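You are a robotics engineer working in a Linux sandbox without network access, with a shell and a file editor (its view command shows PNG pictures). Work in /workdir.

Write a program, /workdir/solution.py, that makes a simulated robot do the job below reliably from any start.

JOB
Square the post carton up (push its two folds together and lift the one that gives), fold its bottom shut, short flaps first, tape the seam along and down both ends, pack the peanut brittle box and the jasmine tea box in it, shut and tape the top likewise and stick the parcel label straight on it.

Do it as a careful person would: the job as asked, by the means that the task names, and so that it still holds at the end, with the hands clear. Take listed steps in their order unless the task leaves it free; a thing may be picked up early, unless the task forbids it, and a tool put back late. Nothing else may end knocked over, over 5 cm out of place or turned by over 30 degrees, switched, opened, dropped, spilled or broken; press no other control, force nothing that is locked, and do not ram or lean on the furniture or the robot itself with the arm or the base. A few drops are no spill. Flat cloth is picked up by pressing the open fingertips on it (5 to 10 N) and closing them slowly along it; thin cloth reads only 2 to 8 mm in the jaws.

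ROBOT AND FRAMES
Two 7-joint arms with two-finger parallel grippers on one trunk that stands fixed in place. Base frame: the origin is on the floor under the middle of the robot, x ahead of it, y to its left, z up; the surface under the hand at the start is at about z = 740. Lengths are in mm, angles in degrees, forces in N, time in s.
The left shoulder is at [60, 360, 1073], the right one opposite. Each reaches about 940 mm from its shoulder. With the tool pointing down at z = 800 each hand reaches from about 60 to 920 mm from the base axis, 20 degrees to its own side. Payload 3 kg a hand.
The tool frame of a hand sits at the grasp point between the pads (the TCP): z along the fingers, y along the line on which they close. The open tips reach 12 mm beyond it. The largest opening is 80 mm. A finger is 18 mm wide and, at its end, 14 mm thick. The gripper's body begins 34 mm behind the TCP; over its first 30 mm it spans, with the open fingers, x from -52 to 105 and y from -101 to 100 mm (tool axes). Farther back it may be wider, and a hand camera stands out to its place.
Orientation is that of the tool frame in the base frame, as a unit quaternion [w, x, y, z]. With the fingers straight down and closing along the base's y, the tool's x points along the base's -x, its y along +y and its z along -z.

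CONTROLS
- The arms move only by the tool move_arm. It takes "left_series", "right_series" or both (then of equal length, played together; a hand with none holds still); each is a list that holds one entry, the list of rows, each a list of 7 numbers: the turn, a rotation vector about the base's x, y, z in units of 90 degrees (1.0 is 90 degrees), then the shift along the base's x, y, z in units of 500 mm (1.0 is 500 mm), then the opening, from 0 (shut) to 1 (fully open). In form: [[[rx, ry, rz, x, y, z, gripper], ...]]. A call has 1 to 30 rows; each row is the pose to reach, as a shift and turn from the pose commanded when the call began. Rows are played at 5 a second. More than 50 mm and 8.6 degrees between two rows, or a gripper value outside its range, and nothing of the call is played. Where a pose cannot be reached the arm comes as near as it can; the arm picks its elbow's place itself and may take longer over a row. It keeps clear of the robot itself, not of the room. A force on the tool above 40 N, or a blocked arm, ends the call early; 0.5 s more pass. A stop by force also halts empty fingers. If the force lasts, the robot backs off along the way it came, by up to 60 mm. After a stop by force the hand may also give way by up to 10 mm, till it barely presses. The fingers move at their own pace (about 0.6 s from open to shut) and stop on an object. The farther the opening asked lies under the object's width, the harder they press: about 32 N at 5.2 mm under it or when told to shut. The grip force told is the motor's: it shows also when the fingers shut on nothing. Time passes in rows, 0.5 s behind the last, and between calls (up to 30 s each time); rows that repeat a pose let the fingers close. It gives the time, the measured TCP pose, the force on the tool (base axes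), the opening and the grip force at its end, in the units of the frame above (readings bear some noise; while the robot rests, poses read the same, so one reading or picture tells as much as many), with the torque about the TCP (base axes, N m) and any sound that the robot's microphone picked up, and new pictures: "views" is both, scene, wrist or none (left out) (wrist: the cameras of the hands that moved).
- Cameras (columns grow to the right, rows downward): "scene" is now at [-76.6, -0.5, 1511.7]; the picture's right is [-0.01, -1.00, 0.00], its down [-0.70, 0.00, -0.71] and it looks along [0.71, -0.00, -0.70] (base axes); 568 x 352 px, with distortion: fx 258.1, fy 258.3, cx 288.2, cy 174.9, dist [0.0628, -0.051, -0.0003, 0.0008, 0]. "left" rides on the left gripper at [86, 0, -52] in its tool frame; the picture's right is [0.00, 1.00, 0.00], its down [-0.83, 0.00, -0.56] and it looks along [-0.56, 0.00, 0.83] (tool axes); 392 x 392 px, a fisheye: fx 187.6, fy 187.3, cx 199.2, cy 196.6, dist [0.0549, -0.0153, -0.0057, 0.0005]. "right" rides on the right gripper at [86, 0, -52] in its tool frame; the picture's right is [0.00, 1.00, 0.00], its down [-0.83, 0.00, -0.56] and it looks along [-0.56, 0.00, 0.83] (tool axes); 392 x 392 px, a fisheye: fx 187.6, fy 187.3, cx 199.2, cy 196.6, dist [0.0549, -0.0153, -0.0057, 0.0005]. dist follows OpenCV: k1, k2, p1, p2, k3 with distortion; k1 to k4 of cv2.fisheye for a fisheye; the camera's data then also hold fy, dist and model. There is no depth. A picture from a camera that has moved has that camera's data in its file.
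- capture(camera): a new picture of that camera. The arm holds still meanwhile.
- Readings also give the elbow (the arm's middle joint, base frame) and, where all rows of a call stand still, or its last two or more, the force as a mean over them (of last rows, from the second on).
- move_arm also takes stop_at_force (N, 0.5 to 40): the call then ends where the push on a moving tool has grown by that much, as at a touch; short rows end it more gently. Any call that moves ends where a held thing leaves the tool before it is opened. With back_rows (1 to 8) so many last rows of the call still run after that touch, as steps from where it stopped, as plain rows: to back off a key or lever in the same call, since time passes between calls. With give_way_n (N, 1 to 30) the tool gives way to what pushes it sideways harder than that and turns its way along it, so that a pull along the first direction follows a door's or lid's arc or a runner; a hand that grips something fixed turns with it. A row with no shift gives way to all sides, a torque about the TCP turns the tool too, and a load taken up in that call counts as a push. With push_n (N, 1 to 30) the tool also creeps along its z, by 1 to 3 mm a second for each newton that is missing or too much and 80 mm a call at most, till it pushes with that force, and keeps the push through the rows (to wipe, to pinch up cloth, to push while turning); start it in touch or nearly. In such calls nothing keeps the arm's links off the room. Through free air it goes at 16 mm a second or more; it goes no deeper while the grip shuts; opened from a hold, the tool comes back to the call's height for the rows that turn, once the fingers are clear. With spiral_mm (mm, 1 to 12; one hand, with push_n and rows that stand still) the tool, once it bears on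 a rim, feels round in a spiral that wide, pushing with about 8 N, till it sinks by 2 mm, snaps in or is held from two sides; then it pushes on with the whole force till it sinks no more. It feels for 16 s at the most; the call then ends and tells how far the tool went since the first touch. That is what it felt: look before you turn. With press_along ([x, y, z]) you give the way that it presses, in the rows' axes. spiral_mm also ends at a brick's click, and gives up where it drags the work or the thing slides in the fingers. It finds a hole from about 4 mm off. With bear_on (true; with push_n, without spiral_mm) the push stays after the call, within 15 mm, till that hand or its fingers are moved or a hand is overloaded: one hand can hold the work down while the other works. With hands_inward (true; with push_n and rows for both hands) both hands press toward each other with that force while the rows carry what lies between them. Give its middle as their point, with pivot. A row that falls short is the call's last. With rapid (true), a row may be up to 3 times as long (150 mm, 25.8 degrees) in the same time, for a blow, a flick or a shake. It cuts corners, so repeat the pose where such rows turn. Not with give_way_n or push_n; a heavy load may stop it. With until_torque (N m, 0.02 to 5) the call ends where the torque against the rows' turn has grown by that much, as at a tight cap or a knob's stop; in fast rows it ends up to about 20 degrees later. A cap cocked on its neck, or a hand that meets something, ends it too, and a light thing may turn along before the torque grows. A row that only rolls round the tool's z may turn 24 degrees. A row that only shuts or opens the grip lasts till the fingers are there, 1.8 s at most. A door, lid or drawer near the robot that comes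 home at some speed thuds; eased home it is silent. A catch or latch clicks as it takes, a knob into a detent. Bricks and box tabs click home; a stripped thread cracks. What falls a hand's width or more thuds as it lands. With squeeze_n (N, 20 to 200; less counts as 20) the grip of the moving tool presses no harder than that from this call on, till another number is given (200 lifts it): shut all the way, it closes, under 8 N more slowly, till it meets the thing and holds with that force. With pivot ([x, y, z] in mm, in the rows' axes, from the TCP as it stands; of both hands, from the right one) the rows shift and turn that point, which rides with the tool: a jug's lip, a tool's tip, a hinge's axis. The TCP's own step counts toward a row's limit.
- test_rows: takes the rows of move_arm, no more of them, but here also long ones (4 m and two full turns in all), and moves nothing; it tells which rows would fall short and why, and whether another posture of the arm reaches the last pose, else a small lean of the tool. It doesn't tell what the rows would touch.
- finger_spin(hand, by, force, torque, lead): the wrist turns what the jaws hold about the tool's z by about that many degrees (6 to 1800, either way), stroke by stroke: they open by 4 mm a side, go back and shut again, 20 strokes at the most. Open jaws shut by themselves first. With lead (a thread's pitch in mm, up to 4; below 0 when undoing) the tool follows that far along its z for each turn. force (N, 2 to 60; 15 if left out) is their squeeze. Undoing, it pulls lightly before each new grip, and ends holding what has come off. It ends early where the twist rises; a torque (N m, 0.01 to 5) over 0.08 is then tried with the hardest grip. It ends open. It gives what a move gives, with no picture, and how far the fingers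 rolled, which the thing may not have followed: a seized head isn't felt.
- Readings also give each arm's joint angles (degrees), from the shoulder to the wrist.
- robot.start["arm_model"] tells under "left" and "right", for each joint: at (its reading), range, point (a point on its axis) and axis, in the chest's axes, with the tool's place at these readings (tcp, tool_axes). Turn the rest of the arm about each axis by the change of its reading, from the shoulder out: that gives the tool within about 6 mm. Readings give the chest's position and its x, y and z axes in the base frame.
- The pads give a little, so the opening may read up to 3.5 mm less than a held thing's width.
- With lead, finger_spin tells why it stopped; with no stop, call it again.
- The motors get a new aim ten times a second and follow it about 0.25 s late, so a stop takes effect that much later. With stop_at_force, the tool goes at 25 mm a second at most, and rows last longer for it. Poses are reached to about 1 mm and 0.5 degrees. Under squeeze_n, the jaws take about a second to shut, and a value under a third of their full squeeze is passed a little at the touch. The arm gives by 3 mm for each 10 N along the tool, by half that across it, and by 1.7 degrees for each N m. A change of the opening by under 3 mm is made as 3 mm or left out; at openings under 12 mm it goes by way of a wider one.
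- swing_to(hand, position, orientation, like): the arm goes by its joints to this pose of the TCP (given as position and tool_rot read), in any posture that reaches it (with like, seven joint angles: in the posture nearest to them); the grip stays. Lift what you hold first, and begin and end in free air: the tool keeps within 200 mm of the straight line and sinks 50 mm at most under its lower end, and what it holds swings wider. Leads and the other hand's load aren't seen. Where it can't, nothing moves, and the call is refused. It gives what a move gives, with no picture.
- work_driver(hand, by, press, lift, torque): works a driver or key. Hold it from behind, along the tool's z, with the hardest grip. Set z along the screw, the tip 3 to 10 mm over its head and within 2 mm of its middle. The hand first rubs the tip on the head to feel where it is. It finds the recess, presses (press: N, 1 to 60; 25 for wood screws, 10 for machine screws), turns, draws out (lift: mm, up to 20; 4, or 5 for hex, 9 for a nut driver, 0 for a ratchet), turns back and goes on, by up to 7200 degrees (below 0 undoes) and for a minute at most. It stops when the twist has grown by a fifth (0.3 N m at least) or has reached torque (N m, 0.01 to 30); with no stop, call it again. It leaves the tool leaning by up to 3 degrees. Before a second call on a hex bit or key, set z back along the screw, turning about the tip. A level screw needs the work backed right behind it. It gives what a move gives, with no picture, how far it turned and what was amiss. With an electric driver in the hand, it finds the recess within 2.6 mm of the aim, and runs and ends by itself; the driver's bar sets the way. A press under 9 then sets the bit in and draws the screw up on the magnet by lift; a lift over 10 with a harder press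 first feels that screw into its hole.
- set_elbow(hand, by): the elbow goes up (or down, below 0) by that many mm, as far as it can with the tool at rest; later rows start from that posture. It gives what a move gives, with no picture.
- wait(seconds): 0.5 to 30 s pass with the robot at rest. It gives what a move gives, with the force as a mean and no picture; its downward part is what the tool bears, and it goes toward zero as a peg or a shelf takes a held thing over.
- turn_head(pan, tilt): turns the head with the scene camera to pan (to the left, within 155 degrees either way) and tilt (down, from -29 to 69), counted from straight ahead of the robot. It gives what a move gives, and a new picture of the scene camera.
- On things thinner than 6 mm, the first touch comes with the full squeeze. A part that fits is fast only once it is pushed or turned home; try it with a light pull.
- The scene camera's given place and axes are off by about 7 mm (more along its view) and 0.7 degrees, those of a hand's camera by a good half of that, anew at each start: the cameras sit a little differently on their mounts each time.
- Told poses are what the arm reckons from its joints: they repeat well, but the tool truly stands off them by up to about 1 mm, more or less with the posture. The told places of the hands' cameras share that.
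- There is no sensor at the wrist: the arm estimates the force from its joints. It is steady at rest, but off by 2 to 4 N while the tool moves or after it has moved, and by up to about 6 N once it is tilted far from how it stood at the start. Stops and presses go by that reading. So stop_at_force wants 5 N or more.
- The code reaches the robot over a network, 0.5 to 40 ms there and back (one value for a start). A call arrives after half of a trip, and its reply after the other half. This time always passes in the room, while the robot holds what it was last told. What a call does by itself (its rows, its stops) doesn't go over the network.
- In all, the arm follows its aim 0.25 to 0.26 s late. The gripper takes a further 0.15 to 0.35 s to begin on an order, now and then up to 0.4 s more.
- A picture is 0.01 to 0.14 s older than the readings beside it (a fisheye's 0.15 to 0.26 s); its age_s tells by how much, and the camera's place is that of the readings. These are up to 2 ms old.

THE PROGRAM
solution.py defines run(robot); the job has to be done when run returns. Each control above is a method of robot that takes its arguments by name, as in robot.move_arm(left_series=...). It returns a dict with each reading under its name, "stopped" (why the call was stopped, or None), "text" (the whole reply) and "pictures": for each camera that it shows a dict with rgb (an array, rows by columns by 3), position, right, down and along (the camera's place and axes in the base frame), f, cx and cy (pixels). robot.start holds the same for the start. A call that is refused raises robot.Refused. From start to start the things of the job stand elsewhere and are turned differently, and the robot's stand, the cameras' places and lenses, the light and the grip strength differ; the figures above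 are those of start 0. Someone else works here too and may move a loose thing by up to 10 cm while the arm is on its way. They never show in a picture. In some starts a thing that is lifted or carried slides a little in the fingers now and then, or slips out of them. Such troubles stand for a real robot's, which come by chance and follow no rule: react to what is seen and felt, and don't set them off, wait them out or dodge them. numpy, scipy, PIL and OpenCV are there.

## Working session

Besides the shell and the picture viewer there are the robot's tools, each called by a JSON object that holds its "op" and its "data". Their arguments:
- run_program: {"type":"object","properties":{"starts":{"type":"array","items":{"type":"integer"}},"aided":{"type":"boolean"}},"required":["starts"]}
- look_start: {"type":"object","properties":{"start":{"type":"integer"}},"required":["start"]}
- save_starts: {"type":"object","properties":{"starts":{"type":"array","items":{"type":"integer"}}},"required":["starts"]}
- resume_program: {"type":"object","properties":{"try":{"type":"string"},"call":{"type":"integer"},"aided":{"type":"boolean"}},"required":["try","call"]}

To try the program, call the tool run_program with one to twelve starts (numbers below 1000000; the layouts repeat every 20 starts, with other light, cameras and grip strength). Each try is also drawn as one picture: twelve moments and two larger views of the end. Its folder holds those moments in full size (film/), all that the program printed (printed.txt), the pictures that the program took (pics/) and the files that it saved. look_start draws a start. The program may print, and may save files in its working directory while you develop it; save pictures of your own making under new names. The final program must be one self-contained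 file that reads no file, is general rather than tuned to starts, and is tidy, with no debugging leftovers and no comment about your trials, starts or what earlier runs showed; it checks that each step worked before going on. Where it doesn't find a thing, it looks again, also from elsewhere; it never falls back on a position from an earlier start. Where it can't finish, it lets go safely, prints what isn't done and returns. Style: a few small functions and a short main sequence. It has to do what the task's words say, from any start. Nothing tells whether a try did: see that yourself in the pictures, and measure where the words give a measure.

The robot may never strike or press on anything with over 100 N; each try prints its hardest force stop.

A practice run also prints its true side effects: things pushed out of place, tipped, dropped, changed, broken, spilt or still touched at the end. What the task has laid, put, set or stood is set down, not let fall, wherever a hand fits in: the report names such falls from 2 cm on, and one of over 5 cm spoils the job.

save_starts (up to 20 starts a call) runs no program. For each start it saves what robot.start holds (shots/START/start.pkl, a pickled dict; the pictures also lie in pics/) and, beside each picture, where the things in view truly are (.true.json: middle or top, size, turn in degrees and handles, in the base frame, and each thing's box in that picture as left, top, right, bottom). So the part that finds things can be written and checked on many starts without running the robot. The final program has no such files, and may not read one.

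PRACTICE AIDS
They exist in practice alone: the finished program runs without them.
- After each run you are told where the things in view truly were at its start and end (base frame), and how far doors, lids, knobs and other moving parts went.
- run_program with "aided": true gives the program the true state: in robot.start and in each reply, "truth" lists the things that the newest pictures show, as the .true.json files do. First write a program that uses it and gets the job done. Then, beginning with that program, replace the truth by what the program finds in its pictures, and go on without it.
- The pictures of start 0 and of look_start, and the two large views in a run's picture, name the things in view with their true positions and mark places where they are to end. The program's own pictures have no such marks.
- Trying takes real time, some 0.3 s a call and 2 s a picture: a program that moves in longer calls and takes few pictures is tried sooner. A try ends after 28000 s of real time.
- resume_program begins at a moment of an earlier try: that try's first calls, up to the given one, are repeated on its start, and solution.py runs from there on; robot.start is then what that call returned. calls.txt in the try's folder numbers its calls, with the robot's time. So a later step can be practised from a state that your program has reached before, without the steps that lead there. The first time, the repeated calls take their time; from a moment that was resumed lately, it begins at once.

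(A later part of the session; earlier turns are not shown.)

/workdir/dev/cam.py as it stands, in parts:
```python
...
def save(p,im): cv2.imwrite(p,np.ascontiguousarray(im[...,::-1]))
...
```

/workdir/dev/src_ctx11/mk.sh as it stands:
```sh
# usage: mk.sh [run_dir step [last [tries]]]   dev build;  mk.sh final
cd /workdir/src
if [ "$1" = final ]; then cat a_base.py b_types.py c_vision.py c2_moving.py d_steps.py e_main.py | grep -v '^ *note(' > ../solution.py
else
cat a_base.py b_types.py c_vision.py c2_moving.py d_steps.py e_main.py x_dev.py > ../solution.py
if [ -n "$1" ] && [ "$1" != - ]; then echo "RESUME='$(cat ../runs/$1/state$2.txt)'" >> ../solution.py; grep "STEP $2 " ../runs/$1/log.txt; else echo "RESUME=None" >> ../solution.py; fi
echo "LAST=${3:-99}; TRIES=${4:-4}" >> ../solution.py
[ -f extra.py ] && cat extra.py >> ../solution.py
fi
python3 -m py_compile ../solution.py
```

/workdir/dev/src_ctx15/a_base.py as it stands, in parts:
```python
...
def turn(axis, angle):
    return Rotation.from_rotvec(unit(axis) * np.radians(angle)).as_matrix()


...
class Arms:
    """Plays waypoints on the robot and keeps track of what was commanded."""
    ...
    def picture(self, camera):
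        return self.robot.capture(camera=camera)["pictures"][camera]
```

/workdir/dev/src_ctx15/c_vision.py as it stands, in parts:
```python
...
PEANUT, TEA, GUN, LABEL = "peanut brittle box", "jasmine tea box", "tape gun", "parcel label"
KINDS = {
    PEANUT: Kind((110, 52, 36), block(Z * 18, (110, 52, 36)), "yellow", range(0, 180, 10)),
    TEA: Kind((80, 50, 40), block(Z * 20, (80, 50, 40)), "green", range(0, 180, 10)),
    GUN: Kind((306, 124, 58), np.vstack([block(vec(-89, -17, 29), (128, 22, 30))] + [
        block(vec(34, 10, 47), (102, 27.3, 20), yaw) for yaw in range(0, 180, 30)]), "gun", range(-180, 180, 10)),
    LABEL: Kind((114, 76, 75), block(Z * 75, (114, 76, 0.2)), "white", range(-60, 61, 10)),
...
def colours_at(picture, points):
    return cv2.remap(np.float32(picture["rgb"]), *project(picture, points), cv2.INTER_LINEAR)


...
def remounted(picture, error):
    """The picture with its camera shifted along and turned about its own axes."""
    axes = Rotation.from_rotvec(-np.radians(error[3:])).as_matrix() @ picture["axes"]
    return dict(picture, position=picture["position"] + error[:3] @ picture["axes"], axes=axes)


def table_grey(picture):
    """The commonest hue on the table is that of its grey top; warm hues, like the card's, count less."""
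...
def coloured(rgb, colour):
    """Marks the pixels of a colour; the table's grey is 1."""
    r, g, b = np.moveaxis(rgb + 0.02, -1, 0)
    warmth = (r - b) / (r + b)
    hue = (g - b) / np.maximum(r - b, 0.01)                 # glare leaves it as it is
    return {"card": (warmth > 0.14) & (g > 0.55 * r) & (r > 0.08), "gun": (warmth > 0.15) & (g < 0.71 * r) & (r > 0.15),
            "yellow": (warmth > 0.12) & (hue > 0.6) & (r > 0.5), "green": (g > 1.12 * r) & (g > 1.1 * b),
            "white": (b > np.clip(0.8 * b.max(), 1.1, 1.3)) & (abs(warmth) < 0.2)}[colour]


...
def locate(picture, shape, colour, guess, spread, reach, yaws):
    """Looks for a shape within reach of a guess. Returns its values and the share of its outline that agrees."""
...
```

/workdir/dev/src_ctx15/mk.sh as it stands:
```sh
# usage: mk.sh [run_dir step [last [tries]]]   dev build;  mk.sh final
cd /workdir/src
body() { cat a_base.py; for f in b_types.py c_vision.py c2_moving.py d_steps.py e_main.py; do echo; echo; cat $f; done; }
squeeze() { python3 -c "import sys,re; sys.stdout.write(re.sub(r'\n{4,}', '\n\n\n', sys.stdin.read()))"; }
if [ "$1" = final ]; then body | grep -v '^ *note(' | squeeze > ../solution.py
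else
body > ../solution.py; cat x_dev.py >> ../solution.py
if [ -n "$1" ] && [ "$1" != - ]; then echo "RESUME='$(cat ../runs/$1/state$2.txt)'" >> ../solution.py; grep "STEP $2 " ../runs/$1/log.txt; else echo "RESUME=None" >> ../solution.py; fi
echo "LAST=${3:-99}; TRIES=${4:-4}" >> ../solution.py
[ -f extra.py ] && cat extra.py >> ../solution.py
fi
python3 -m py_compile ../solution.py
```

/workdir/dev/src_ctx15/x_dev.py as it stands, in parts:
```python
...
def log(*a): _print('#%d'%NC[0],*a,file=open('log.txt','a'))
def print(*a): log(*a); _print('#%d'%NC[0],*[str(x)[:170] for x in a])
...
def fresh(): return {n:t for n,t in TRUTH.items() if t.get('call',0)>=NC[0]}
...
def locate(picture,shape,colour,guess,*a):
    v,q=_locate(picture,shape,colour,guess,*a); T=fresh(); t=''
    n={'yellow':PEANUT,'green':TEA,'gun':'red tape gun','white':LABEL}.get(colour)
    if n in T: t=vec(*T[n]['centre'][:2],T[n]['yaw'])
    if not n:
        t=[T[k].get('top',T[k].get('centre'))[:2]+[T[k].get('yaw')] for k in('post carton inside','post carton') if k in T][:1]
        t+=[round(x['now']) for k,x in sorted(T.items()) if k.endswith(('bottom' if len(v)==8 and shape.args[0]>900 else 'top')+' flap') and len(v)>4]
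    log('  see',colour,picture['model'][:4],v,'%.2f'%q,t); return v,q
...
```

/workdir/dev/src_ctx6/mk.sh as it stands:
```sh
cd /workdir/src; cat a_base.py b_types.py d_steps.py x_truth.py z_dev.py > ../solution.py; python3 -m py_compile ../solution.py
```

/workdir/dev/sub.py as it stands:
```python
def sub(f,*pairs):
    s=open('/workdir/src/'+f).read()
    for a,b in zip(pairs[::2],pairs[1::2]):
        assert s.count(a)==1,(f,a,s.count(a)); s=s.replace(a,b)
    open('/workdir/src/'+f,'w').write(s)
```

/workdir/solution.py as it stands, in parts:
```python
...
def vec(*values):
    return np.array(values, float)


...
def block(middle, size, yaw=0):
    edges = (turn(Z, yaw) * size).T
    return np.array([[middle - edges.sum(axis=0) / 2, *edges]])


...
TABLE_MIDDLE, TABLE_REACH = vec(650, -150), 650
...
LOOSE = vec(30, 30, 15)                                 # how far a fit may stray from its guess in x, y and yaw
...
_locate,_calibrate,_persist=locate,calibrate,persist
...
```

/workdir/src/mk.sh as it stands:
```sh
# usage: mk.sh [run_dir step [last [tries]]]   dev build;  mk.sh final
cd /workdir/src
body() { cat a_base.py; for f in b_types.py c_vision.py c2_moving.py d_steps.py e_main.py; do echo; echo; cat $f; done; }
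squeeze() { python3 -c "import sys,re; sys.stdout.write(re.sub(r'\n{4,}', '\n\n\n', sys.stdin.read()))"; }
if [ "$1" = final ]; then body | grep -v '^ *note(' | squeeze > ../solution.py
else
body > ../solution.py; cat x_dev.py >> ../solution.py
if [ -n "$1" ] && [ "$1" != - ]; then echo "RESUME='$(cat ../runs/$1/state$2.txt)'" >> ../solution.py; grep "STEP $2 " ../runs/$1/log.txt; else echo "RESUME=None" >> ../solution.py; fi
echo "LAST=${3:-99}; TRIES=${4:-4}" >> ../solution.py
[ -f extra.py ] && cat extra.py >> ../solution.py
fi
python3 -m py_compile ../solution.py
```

View /tmp/m.png

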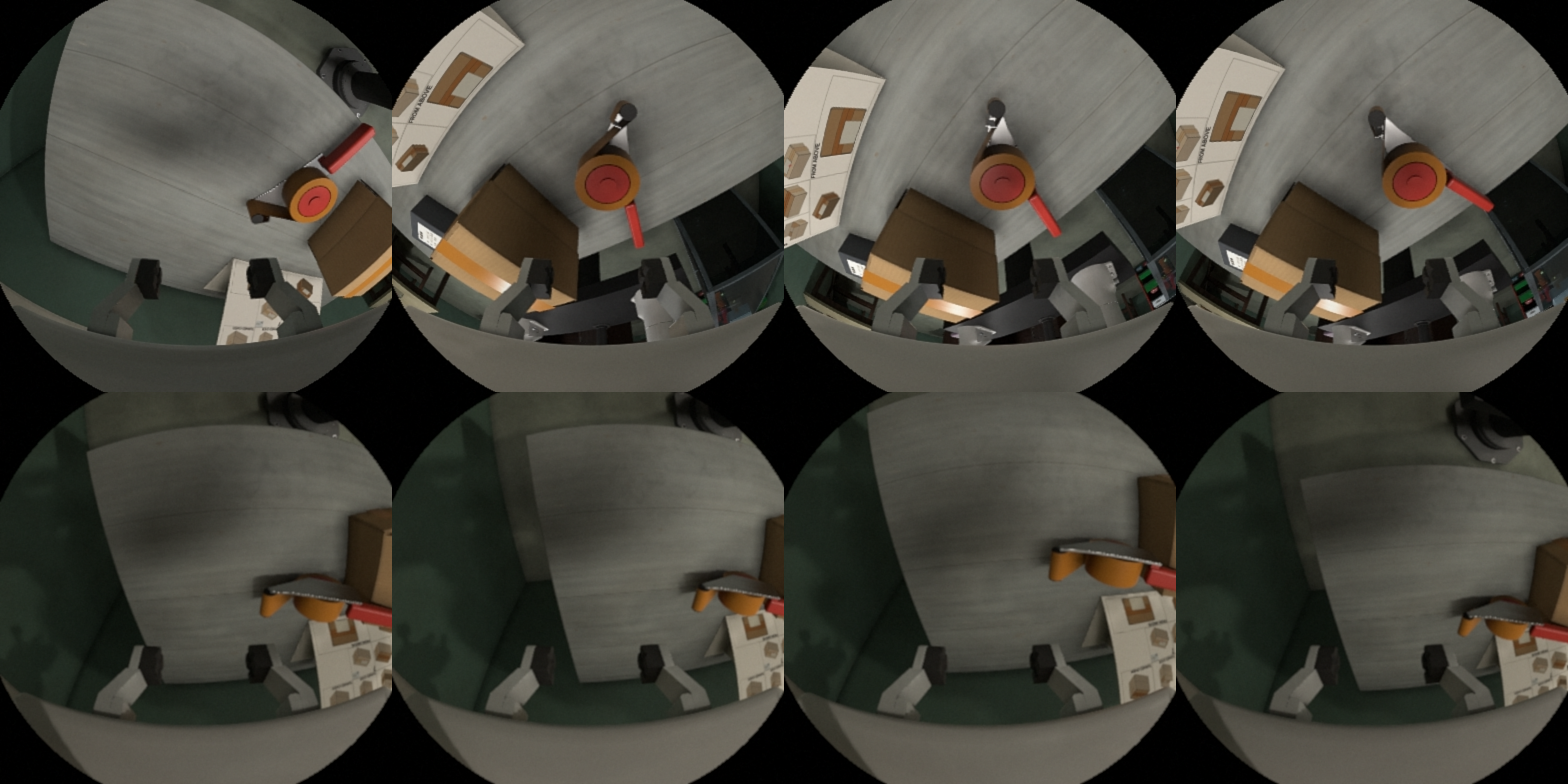

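```bash
cd /workdir; for d in runs/099_* runs/100_* runs/125_*; do if grep -q 'Not done\|right hand): the held' $d/printed.txt; then echo "== $d"; cut -c1-130 $d/printed.txt | head -8; fi; done; for r in 073_start29 073_start30 077_start30 103_start148 103_start29 121_start162; do echo == $r; grep -A3 'right hand): the held' runs/$r/log.txt | cut -c1-140; tail -1 runs/$r/log.txt | cut -c1-100; done
```

```text
== runs/099_start101
Backing off: the peanut brittle box is not to be seen
Backing off: the peanut brittle box is not to be seen
Backing off: the peanut brittle box is not to be seen
Backing off: the peanut brittle box is not to be seen
Not done: make room for the work; square the carton up; stand it bottom up; shut and tape the bottom; roll the carton onto its end
== runs/099_start110
Backing off: stopped in row 5 (right hand): the held thing left the tool; the commanded pose is now the measured one
Backing off: stopped in row 10 (left hand): the held thing left the tool; the commanded pose is now the measured one
== runs/100_start113
Backing off: stopped in row 29 (right hand): the held thing left the tool; the commanded pose is now the measured one
Backing off: the tape gun is not to be seen
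Backing off: the tape gun is not to be seen
Backing off: the tape gun is not to be seen
Not done: shut and tape the bottom; roll the carton onto its end; stand it upright; spread its flaps; pack the peanut brittle box;
== runs/100_start129
Backing off: the tape has not taken
Backing off: the tape has not taken
Backing off: the tape has not taken
Backing off: the tape has not taken
Not done: shut and tape the bottom; roll the carton onto its end; stand it upright; spread its flaps; pack the peanut brittle box;
== runs/125_start203
Backing off: stopped in row 20 (right hand): the held thing left the tool; the commanded pose is now the measured one
Backing off: the gun has slid in the fingers
== runs/125_start209
Backing off: stopped in row 23 (right hand): the held thing left the tool; the commanded pose is now the measured one
Backing off: the tape gun is not to be seen
Backing off: the tape gun is not to be seen
Backing off: the tape gun is not to be seen
Not done: shut and tape the top; put the gun back; take the label; stick it on; press it down; clear the hands
== 073_start29
#38 Backing off: stopped in row 6 (right hand): the held thing left the tool; the commanded pose is now the measured one
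#44   see gun fish [ 437.3 -461.8  -10.4] 0.95 [ 437. -461.  -10.]
#46   see gun fish [ 436.5 -462.1  -10.3] 0.85 [ 437. -461.  -10.]
#55 work (array([ 535., -220.,    0.]), 7)

== 073_start30
#194 Backing off: stopped in row 4 (right hand): the held thing left the tool; the commanded pose is now the measured one
#205   see card fish [ 594.7 -235.     5.8   90.2   50.8   52.1   89.5   90.2] 0.92 [[595.0, -236.0, 6.0], 53, 52, 87, 87]
#213   see card fish [ 594.9 -234.5    5.4   90.2   88.3   87.4   88.6   86.7] 0.94 [[595.0, -235.0, 5.0], 90, 90, 90, 90]
#217   see gun fish [ 610.9 -556.3   -1.6] 0.90 [ 610. -557.   -2.]

== 077_start30
#212 Backing off: stopped in row 4 (right hand): the held thing left the tool; the commanded pose is now the measured one
#223   see card fish [ 584.  -237.5    6.5   89.9   86.1   86.4   87.1   84.5] 0.84 [[584.0, -239.0, 6.0], 90, 90, 90, 90]
#231   see card fish [ 584.1 -237.4    6.4   90.    88.    89.2   89.8   87.6] 0.82 [[584.0, -239.0, 6.0], 90, 90, 90, 90]
#235   see gun fish [ 550.8 -576.8   11.8] 0.79 [ 548. -578.   12.]
--
#484 Backing off: stopped in row 7 (right hand): the held thing left the tool; the commanded pose is now the measured one
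#495   see card fish [ 595.8 -237.5    6.4   90.2   51.5   90.    89.7   86.4] 0.91 [[596.0, -239.0, -174.0], 53, 53, 87, 87]
#503   see card fish [ 595.4 -237.5    6.2   90.3   88.5   90.    89.5   87.8] 0.92 [[596.0, -239.0, -174.0], 90, 90, 90, 90]
#507   see gun fish [ 603.  -570.2   -2.3] 0.89 
#619 DONE 1248.4
== 103_start148
#192 Backing off: stopped in row 9 (right hand): the held thing left the tool; the commanded pose is now the measured one
#203   see card fish [ 449.5 -221.7   46.9   95.3    1.    79.9   21.9   85.1] 0.68 [[448.0, -178.0, -38.0], 52, -32, 86, 89]
#206   see card fish [ 409.7 -227.2  -37.6   88.7  -31.    92.8   93.2   89.5] 0.67 [[448.0, -178.0, -38.0], 52, -32, 86, 89]
#209   see card fish [ 461.  -218.2   50.    85.2  -21.1   89.7   37.5   89.5] 0.31 [[448.0, -178.0, -38.0], 52, -32, 86, 89]
#246 NOT DONE shut and tape the bottom
== 103_start29
#268 Backing off: stopped in row 8 (right hand): the held thing left the tool; the commanded pose is now the measured one
#279   see card fish [ 570.7 -232.1    7.4   89.9   86.5   89.6   87.9   87.4] 0.84 [[572.0, -232.0, 8.0], 90, 90, 90, 90]
#287   see card fish [ 573.1 -232.5    7.7   91.7   89.1   90.    90.    89.3] 0.83 [[572.0, -232.0, 8.0], 90, 90, 90, 90]
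#291   see gun fish [ 480.1 -612.7  -12. ] 0.93 [ 480. -612.  -12.]
#403 NOT DONE shut and tape the bottom
== 121_start162
#249 Backing off: stopped in row 25 (right hand): the held thing left the tool; the commanded pose is now the measured one
#258   see gun fish [ 562.6 -576.8  -31.5] 0.85 [ 563. -576.  -31.]
#261   see gun fish [ 562.6 -574.6  -30.7] 0.85 [ 563. -576.  -31.]
#263   see gun fish [ 563.4 -575.2  -30.6] 0.86 [ 563. -576.  -31.]
#697 DONE 1400.0
```

```bash
cd /workdir; python3 - <<'E'
from PIL import Image
import glob
g=sorted(glob.glob('runs/125_start209/pics/*_scene.png'))
print(g, glob.glob('runs/125_start209/film/*'))
a=Image.open(g[-1]).crop((330,60,530,220)).resize((800,640),Image.LANCZOS)
f=sorted(glob.glob('runs/125_start209/film/*.png'))[-1]
b=Image.open(f); print(b.size)
im=Image.new('RGB',(800+b.size[0],max(640,b.size[1]))); im.paste(a,(0,0)); im.paste(b,(800,0)); im.save('/tmp/m.png')
E
```

```text
['runs/125_start209/pics/000_scene.png', 'runs/125_start209/pics/001_scene.png', 'runs/125_start209/pics/007_scene.png', 'runs/125_start209/pics/036_scene.png', 'runs/125_start209/pics/037_scene.png', 'runs/125_start209/pics/501_scene.png', 'runs/125_start209/pics/506_scene.png', 'runs/125_start209/pics/511_scene.png', 'runs/125_start209/pics/516_scene.png', 'runs/125_start209/pics/521_scene.png', 'runs/125_start209/pics/527_scene.png', 'runs/125_start209/pics/532_scene.png', 'runs/125_start209/pics/537_scene.png', 'runs/125_start209/pics/542_scene.png', 'runs/125_start209/pics/547_scene.png', 'runs/125_start209/pics/553_scene.png', 'runs/125_start209/pics/558_scene.png', 'runs/125_start209/pics/563_scene.png', 'runs/125_start209/pics/568_scene.png', 'runs/125_start209/pics/573_scene.png'] ['runs/125_start209/film/10_965s.png', 'runs/125_start209/film/08_912s.png',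 'runs/125_start209/film/02_101s.png', 'runs/125_start209/film/01_34s.png', 'runs/125_start209/film/00_0s.png', 'runs/125_start209/film/03_176s.png', 'runs/125_start209/film/06_670s.png', 'runs/125_start209/film/11_976s.png', 'runs/125_start209/film/05_434s.png', 'runs/125_start209/film/07_826s.png', 'runs/125_start209/film/09_933s.png', 'runs/125_start209/film/04_275s.png']
(640, 400)
```

View /tmp/m.png

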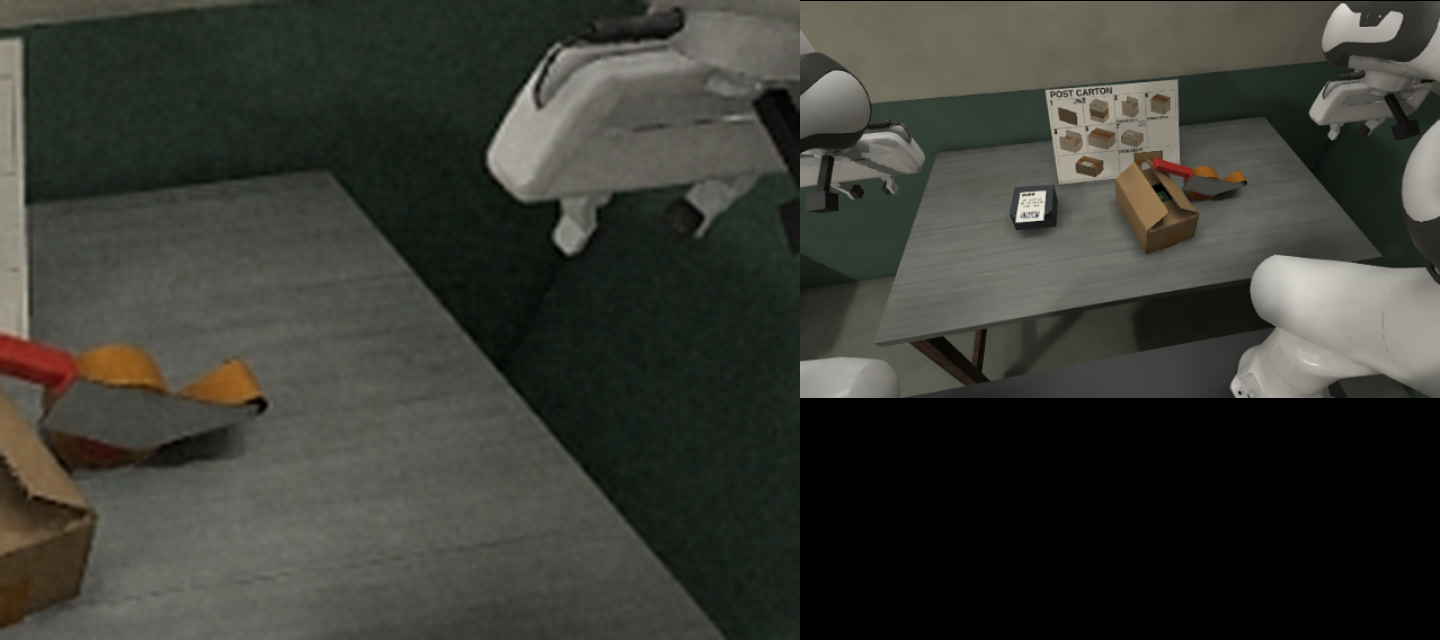

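```bash
cd /workdir; python3 - <<'E'
from PIL import Image
import glob
g=sorted(glob.glob('runs/100_start113/pics/*_scene.png')); r=sorted(glob.glob('runs/100_start113/pics/*_right.png'))
a=Image.open(g[-1]).crop((290,50,530,230)).resize((720,540),Image.LANCZOS)
im=Image.new('RGB',(720+784,540)); im.paste(a,(0,0)); im.paste(Image.open(r[-1]),(720,0)); im.paste(Image.open(r[-2]),(720+392,0)); im.save('/tmp/m.png')
E
tail -3 runs/100_start113/calls.txt; grep -n -m1 -B1 -A1 . runs/125_start209/printed.txt | head -3
```

```text
319 557.5 s swing_to
320 557.5 s capture
321 559.2 s wait
1:Backing off: stopped in row 23 (right hand): the held thing left the tool; the commanded pose is now the measured one
2-Backing off: the tape gun is not to be seen
```

View /tmp/m.png

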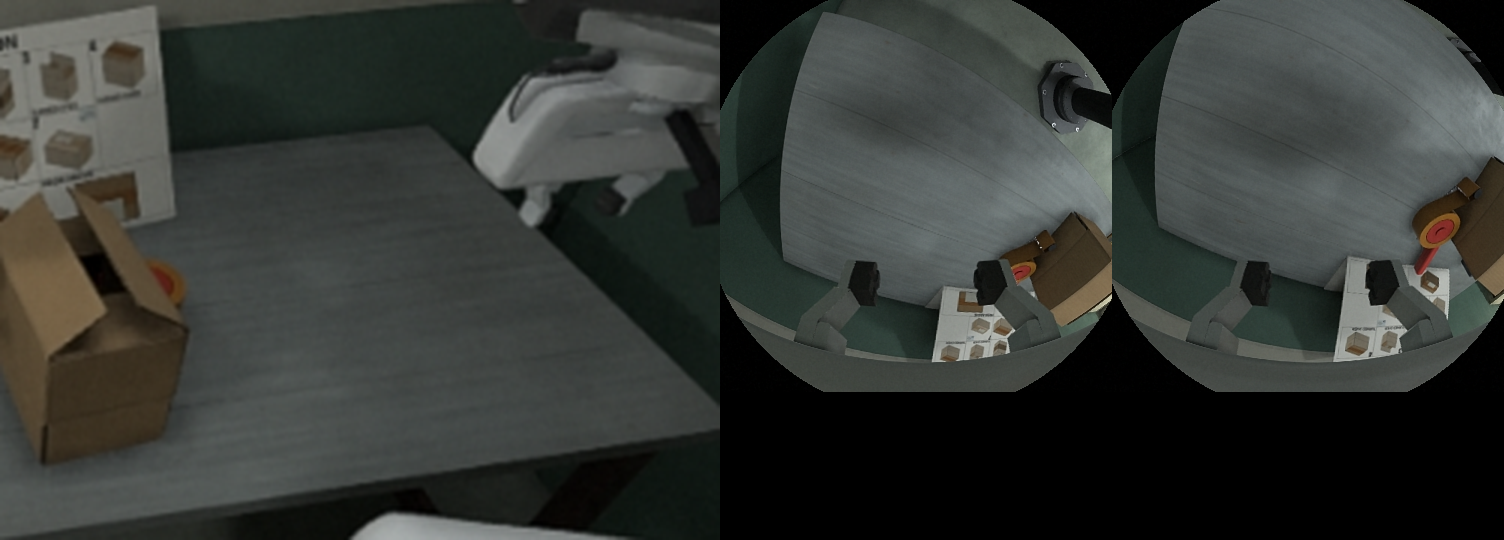

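```bash
cd /workdir; (cd src; sh mk.sh); cat > dev/gunset.py <<'E'
import sys,glob,re,json,pickle,base64,numpy as np
from PIL import Image
sys.path.insert(0,'/workdir')
def load(f,grey=None,mount=None):
    import solution as S
    p=json.load(open(f[:-4]+'.json')); p['rgb']=np.array(Image.open(f).convert('RGB'))
    p['position']=np.array(p['position']); p['axes']=np.array([p[a] for a in('right','down','along')]); p['left hand']=np.array([380,330,1120.])
    if grey is None: grey=S.table_grey(p)
    return S.remounted(dict(p,rgb=p['rgb']/grey),np.zeros(6) if mount is None else mount)
def state(d,k=1):
    return pickle.loads(base64.b64decode(open(d+'/state%d.txt'%k).read()))[1]
def pics(d):
    calls=[int(l.split()[0]) for l in open(d+'/calls.txt') if l.split()[-1] in('capture','turn_head')]
    fs=[f for f in sorted(glob.glob(d+'/pics/*.png')) if not f.split('/')[-1].startswith('000_')]
    return dict(zip(calls,fs)) if len(calls)==len(fs) else None
def cases(pat):
    for d in sorted(glob.glob(pat)):
        try: st=state(d); P=pics(d)
        except Exception: continue
        if not P: continue
        for l in open(d+'/log.txt'):
            m=re.match(r'#(\d+)\s+see gun (\w+) \[(.*?)\] (\S+) \[(.*?)\]',l)
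            if m and int(m[1]) in P:
                cam='right' if m[2]=='fish' else 'scene'
                yield d,int(m[1]),P[int(m[1])],st['grey'][cam],st['mount'][cam],np.array(m[3].split(),float),float(m[4]),np.array(m[5].split(),float)
if __name__=='__main__':
    import solution as S
    C=list(cases('runs/12[0-6]_start*')); print(len(C))
    im=Image.new('RGB',(392*4,392*2)); 
    for i,c in enumerate([c for c in C if 'right' in c[2]][::31][:8]):
        p=load(*c[2:5]); r,g,b=np.moveaxis(p['rgb']+.02,-1,0); w=(r-b)/(r+b); h=(g-b)/np.maximum(r-b,.01)
        o=np.uint8(np.clip(p['rgb']*110,0,255)); o[(w>.15)&(h<.25)&(r>.15)]=(0,255,255); im.paste(Image.fromarray(o),(392*(i%4),392*(i//4)))
        x,y,yaw=c[7]; T=lambda q:np.array([x,y,740])+np.array(q)@S.turn(S.Z,yaw).T
        col=S.colours_at(p,T([[(34+a,10+0*a,57) for a in range(0,56,2)]]))[0]; print(np.round((col[:,1]-col[:,2])/(col[:,0]-col[:,2]),2))
    im.save('/tmp/m.png')
E
python3 dev/gunset.py
```

```text
202
[0.  0.  0.  0.  0.  0.  0.  0.  0.  0.  0.  0.  0.  0.  0.  0.  0.  0.  0.  0.1 0.3 0.4 0.5 0.5 0.5 0.5 0.5 0.5]
[0.1 0.1 0.1 0.1 0.1 0.  0.  0.1 0.1 0.1 0.1 0.1 0.1 0.1 0.  0.  0.  0.1 0.1 0.2 0.4 0.5 0.5 0.5 0.5 0.5 0.5 0.5]
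[0.  0.  0.  0.  0.  0.  0.  0.  0.  0.  0.  0.  0.  0.  0.  0.  0.1 0.1 0.2 0.4 0.4 0.5 0.5 0.5 0.5 0.5 0.5 0.5]
[0.  0.  0.  0.  0.  0.  0.  0.  0.  0.  0.  0.  0.  0.  0.  0.  0.1 0.1 0.2 0.3 0.4 0.5 0.5 0.5 0.5 0.5 0.5 0.5]
[0.  0.  0.  0.  0.1 0.1 0.  0.1 0.  0.  0.1 0.1 0.1 0.1 0.1 0.1 0.1 0.1 0.2 0.3 0.4 0.5 0.5 0.5 0.5 0.5 0.5 0.5]
[0.  0.  0.  0.  0.  0.  0.1 0.1 0.1 0.  0.  0.  0.  0.  0.  0.1 0.1 0.2 0.3 0.4 0.5 0.5 0.5 0.5 0.5 0.5 0.5 0.5]
[0.1 0.  0.  0.1 0.  0.  0.  0.  0.  0.  0.  0.  0.  0.  0.  0.1 0.1 0.1 0.3 0.4 0.5 0.5 0.5 0.5 0.5 0.5 0.5 0.5]
```

View /tmp/m.png

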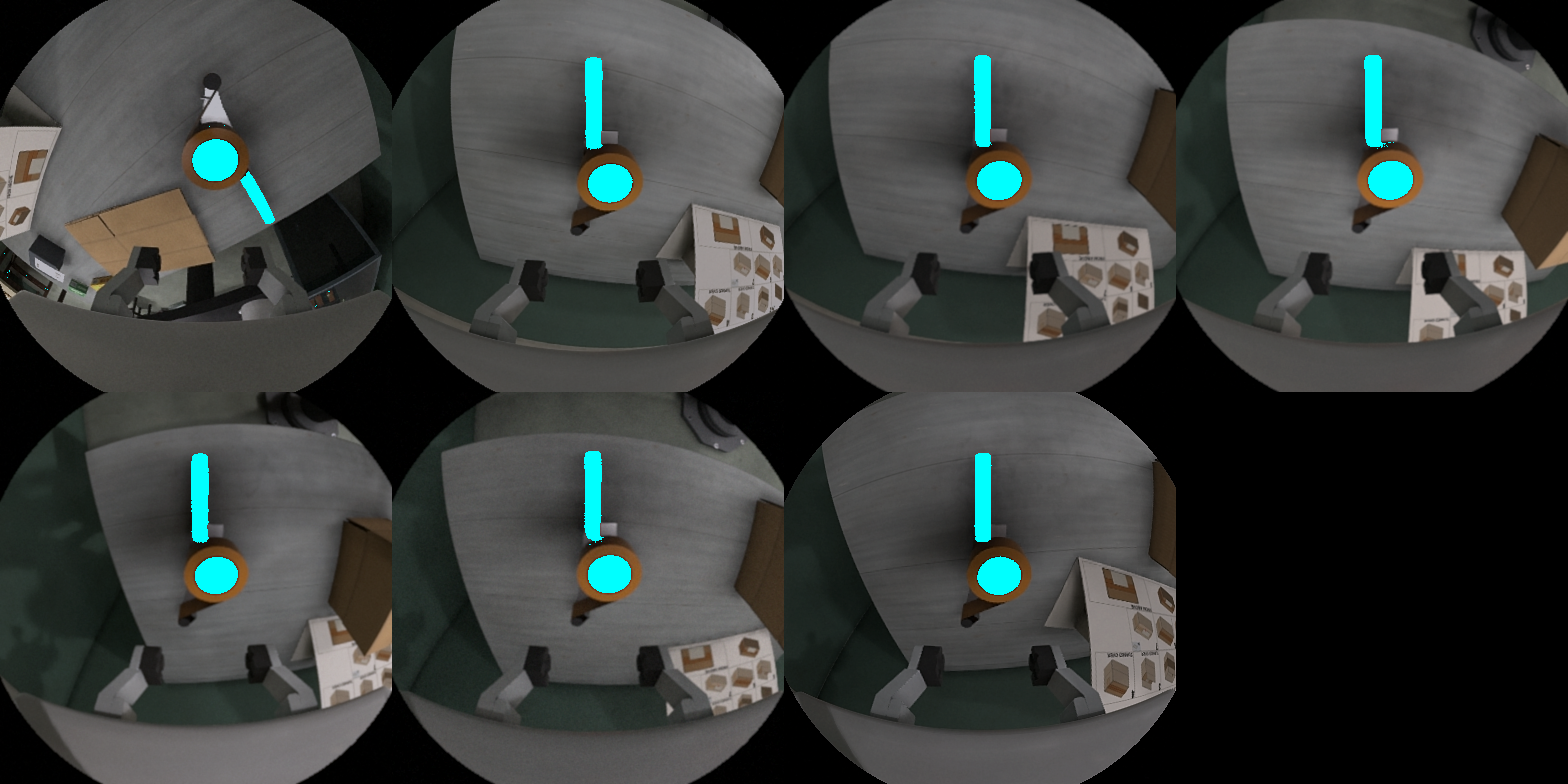

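```bash
cd /workdir; cat > dev/gun2.py <<'E'
from gunset import *
import solution as S
from solution import *
from multiprocessing import Pool
_col=S.coloured
def col(rgb,c):
    if c!='red': return _col(rgb,c)
    r,g,b=np.moveaxis(rgb+.02,-1,0); return ((r-b)/(r+b)>.15)&((g-b)/np.maximum(r-b,.01)<.28)&(r>.15)
S.coloured=col
B=np.vstack([block(vec(-89,-17,29),(128,22,30))]+[block(vec(34,10,56.5),(73.5,19.7,1),y) for y in range(0,180,30)])
def one(c):
    p=load(*c[2:5]); t=c[7]; fish='right' in c[2]
    g=vec(t[0]+20,t[1]-20,0) if fish else vec(*TABLE_MIDDLE,0)
    v,q=S._locate(p,partial(placed,B),'red',g,LOOSE,130 if fish else 650,range(-180,180,10))
    e=lambda v:np.r_[(vec(*(v[:2]-t[:2]),0)@turn(Z,t[2]))[:2],(v[2]-t[2]+180)%360-180]
    return fish,c[0],c[1],e(c[5]),c[6],e(v),q
C=list(cases('runs/1[12]*_start*'))
R=Pool(8).map(one,C)
for fish in True,False:
    r=[x for x in R if x[0]==fish]
    for k in 3,5:
        E=np.array([x[k] for x in r]); print(fish,len(r),k,np.median(E,0),np.percentile(abs(E-np.median(E,0)),[90,99],axis=0).ravel(),np.percentile([x[k+1] for x in r],[0,5,50]).round(2).tolist())
    for x in r:
        if norm(x[5])>(5 if fish else 14) or x[6]<.7: print(x[1:3],x[3],'%.2f'%x[4],x[5],'%.2f'%x[6])
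E
cd dev; sed -i "s#cases('runs#cases('/workdir/runs#" gun2.py; python3 -c "
import builtins
exec(open('gun2.py').read().replace('from multiprocessing','print=builtins.print\nfrom multiprocessing'))"; rm -f log.txt
```

```text
True 190 3 [ 1.3 -0.2 -0.2] [  1.8   1.6   0.7  71.    2.5 147.2] [0.56, 0.8, 0.88]
True 190 5 [ 0.9 -0.  -0.2] [1.8 1.4 0.7 4.7 2.2 1.1] [0.88, 0.93, 0.97]
('/workdir/runs/126_start209', 370) [ 5.3 -1.2 -0.2] 0.94 [ 5.9 -0.8  0.3] 0.93
('/workdir/runs/126_start209', 493) [ 5.5 -1.3  0.4] 0.91 [ 5.9 -0.5  0.9] 0.92
('/workdir/runs/126_start213', 244) [ 72.2   0.8 149.7] 0.56 [ 5.4 -0.6  0.8] 0.92
('/workdir/runs/126_start213', 257) [ 5.1 -1.1  1.1] 0.89 [ 5.5 -1.   1.2] 0.88
False 12 3 [2.9 2.4 1.1] [1.4 2.2 1.2 3.7 2.9 1.7] [0.72, 0.73, 0.76]
False 12 5 [2.9 1.6 1. ] [1.4 2.9 1.  3.1 3.3 1.2] [0.96, 0.96, 0.97]
```

```bash
cd /workdir/dev; python3 - <<'E'
from sub import sub
sub('c_vision.py','''        block(vec(34, 10, 47), (102, 27.3, 20), yaw) for yaw in range(0, 180, 30)]), "gun", range(-180, 180, 10)),''',
'''        block(vec(34, 10, 56.5), (73.5, 19.7, 1), yaw) for yaw in range(0, 180, 30)]), "red", range(-180, 180, 10)),''',
'''"gun": (warmth > 0.15) & (g < 0.71 * r) & (r > 0.15),''','''"red": (warmth > 0.15) & (hue < 0.28) & (r > 0.15),''')
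sub('x_dev.py',"'gun':'red tape gun'","'red':'red tape gun'")
sub('e_main.py','tries=4','tries=7')
sub('mk.sh','${4:-4}','${4:-7}')
E
sed -i 's/see gun (/see (?:gun|red) (/' gunset.py
cd ../src; sh mk.sh final; cd ../dev; ls ../shots | wc -l; ls ../shots/0 ../shots/0/pics; cat > gun3.py <<'E'
from gunset import *
import solution as S
from solution import *
from multiprocessing import Pool
def one(d):
    f=glob.glob(d+'/pics/*scene.png')[0]; p=load(f); T=json.load(open(f[:-4]+'.true.json')); T=T if isinstance(T,list) else T.get('things',T)
    t=[x for x in T if 'gun' in x['name']]
    v,q=locate(p,partial(placed,KINDS[GUN].blocks),'red',vec(*TABLE_MIDDLE,0),LOOSE,650,range(-180,180,10))
    return d[-4:],v.round(),round(q,2),t and (t[0]['centre'][:2],t[0]['yaw'])
for r in Pool(8).map(one,sorted(glob.glob('/workdir/shots/*'))):
    if not r[3] or r[2]<.8 or norm(r[1][:2]-r[3][0])>25 or abs(r[1][2]-r[3][1])>5: print(r)
E
python3 gun3.py
```

```text
20
../shots/0:
pics
start.pkl

../shots/0/pics:
000_left.json
000_left.png
000_left.true.json
000_right.json
000_right.png
000_right.true.json
000_scene.json
000_scene.png
000_scene.true.json
('ts/1', array([ 661., -641.,   -6.]), np.float64(0.57), ([641.0, -651.0], -6.0))
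('s/11', array([ 600., -588.,  146.]), np.float64(0.41), [])
('s/14', array([ 569., -675.,   13.]), np.float64(0.92), [])
('s/15', array([ 618., -629.,    4.]), np.float64(0.93), [])
('s/17', array([ 654., -716.,  143.]), np.float64(0.58), [])
('s/19', array([ 633., -626.,   11.]), np.float64(0.62), ([651.0, -636.0], 10.0))
('ts/3', array([ 639., -562.,    0.]), np.float64(0.98), [])
('ts/6', array([ 718., -686.,   30.]), np.float64(0.94), [])
```

```bash
cd /workdir/src; cat > extra.py <<'EOF'
_go=Arms.go
def go(self,**k):
    _go(self,**k)
    if G.get('tell') is not None:
        G['tell']+=1
        if G['tell'] in (5,6,9,10):
            self.picture('scene'); T=fresh(); s=self.state
            log('sq',G['tell'],[round(T[n]['now']) for n in ('post carton left wall','post carton back wall') if n in T],s['left_wrist_force'],s['right_wrist_force'])
Arms.go=go
_rw=raise_walls
def raise_walls(*a):
    G['tell']=0
    try: _rw(*a)
    finally: G['tell']=None
EOF
sh mk.sh; rm extra.py; cat ../dev/brief.sh
```

```text
cd /workdir; for d in runs/$1_*; do echo -n "${d##*start}: "; grep -h " gun (" $d/log.txt | head -1 | awk '{printf "grip %s ",$NF}'; grep -h " wall \|taped" $d/log.txt | sed 's/np.float64//g; s/[],]//g' | awk '{ if ($2=="taped") {m=9; for(i=5;i<=NF;i++) if($i<m) m=$i; printf "t%.2f ",m} else printf "w%.0f ",$3}'; grep -h " label (" $d/log.txt | tail -1 | sed 's/np.float64//g; s/\(\.[0-9]\)[0-9]*/\1/g' | cut -d' ' -f3- | tr '\n' ' '; grep -h "passed" $d/joints.txt | awk '{printf "stop@%s ",$1}'; echo; done
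```

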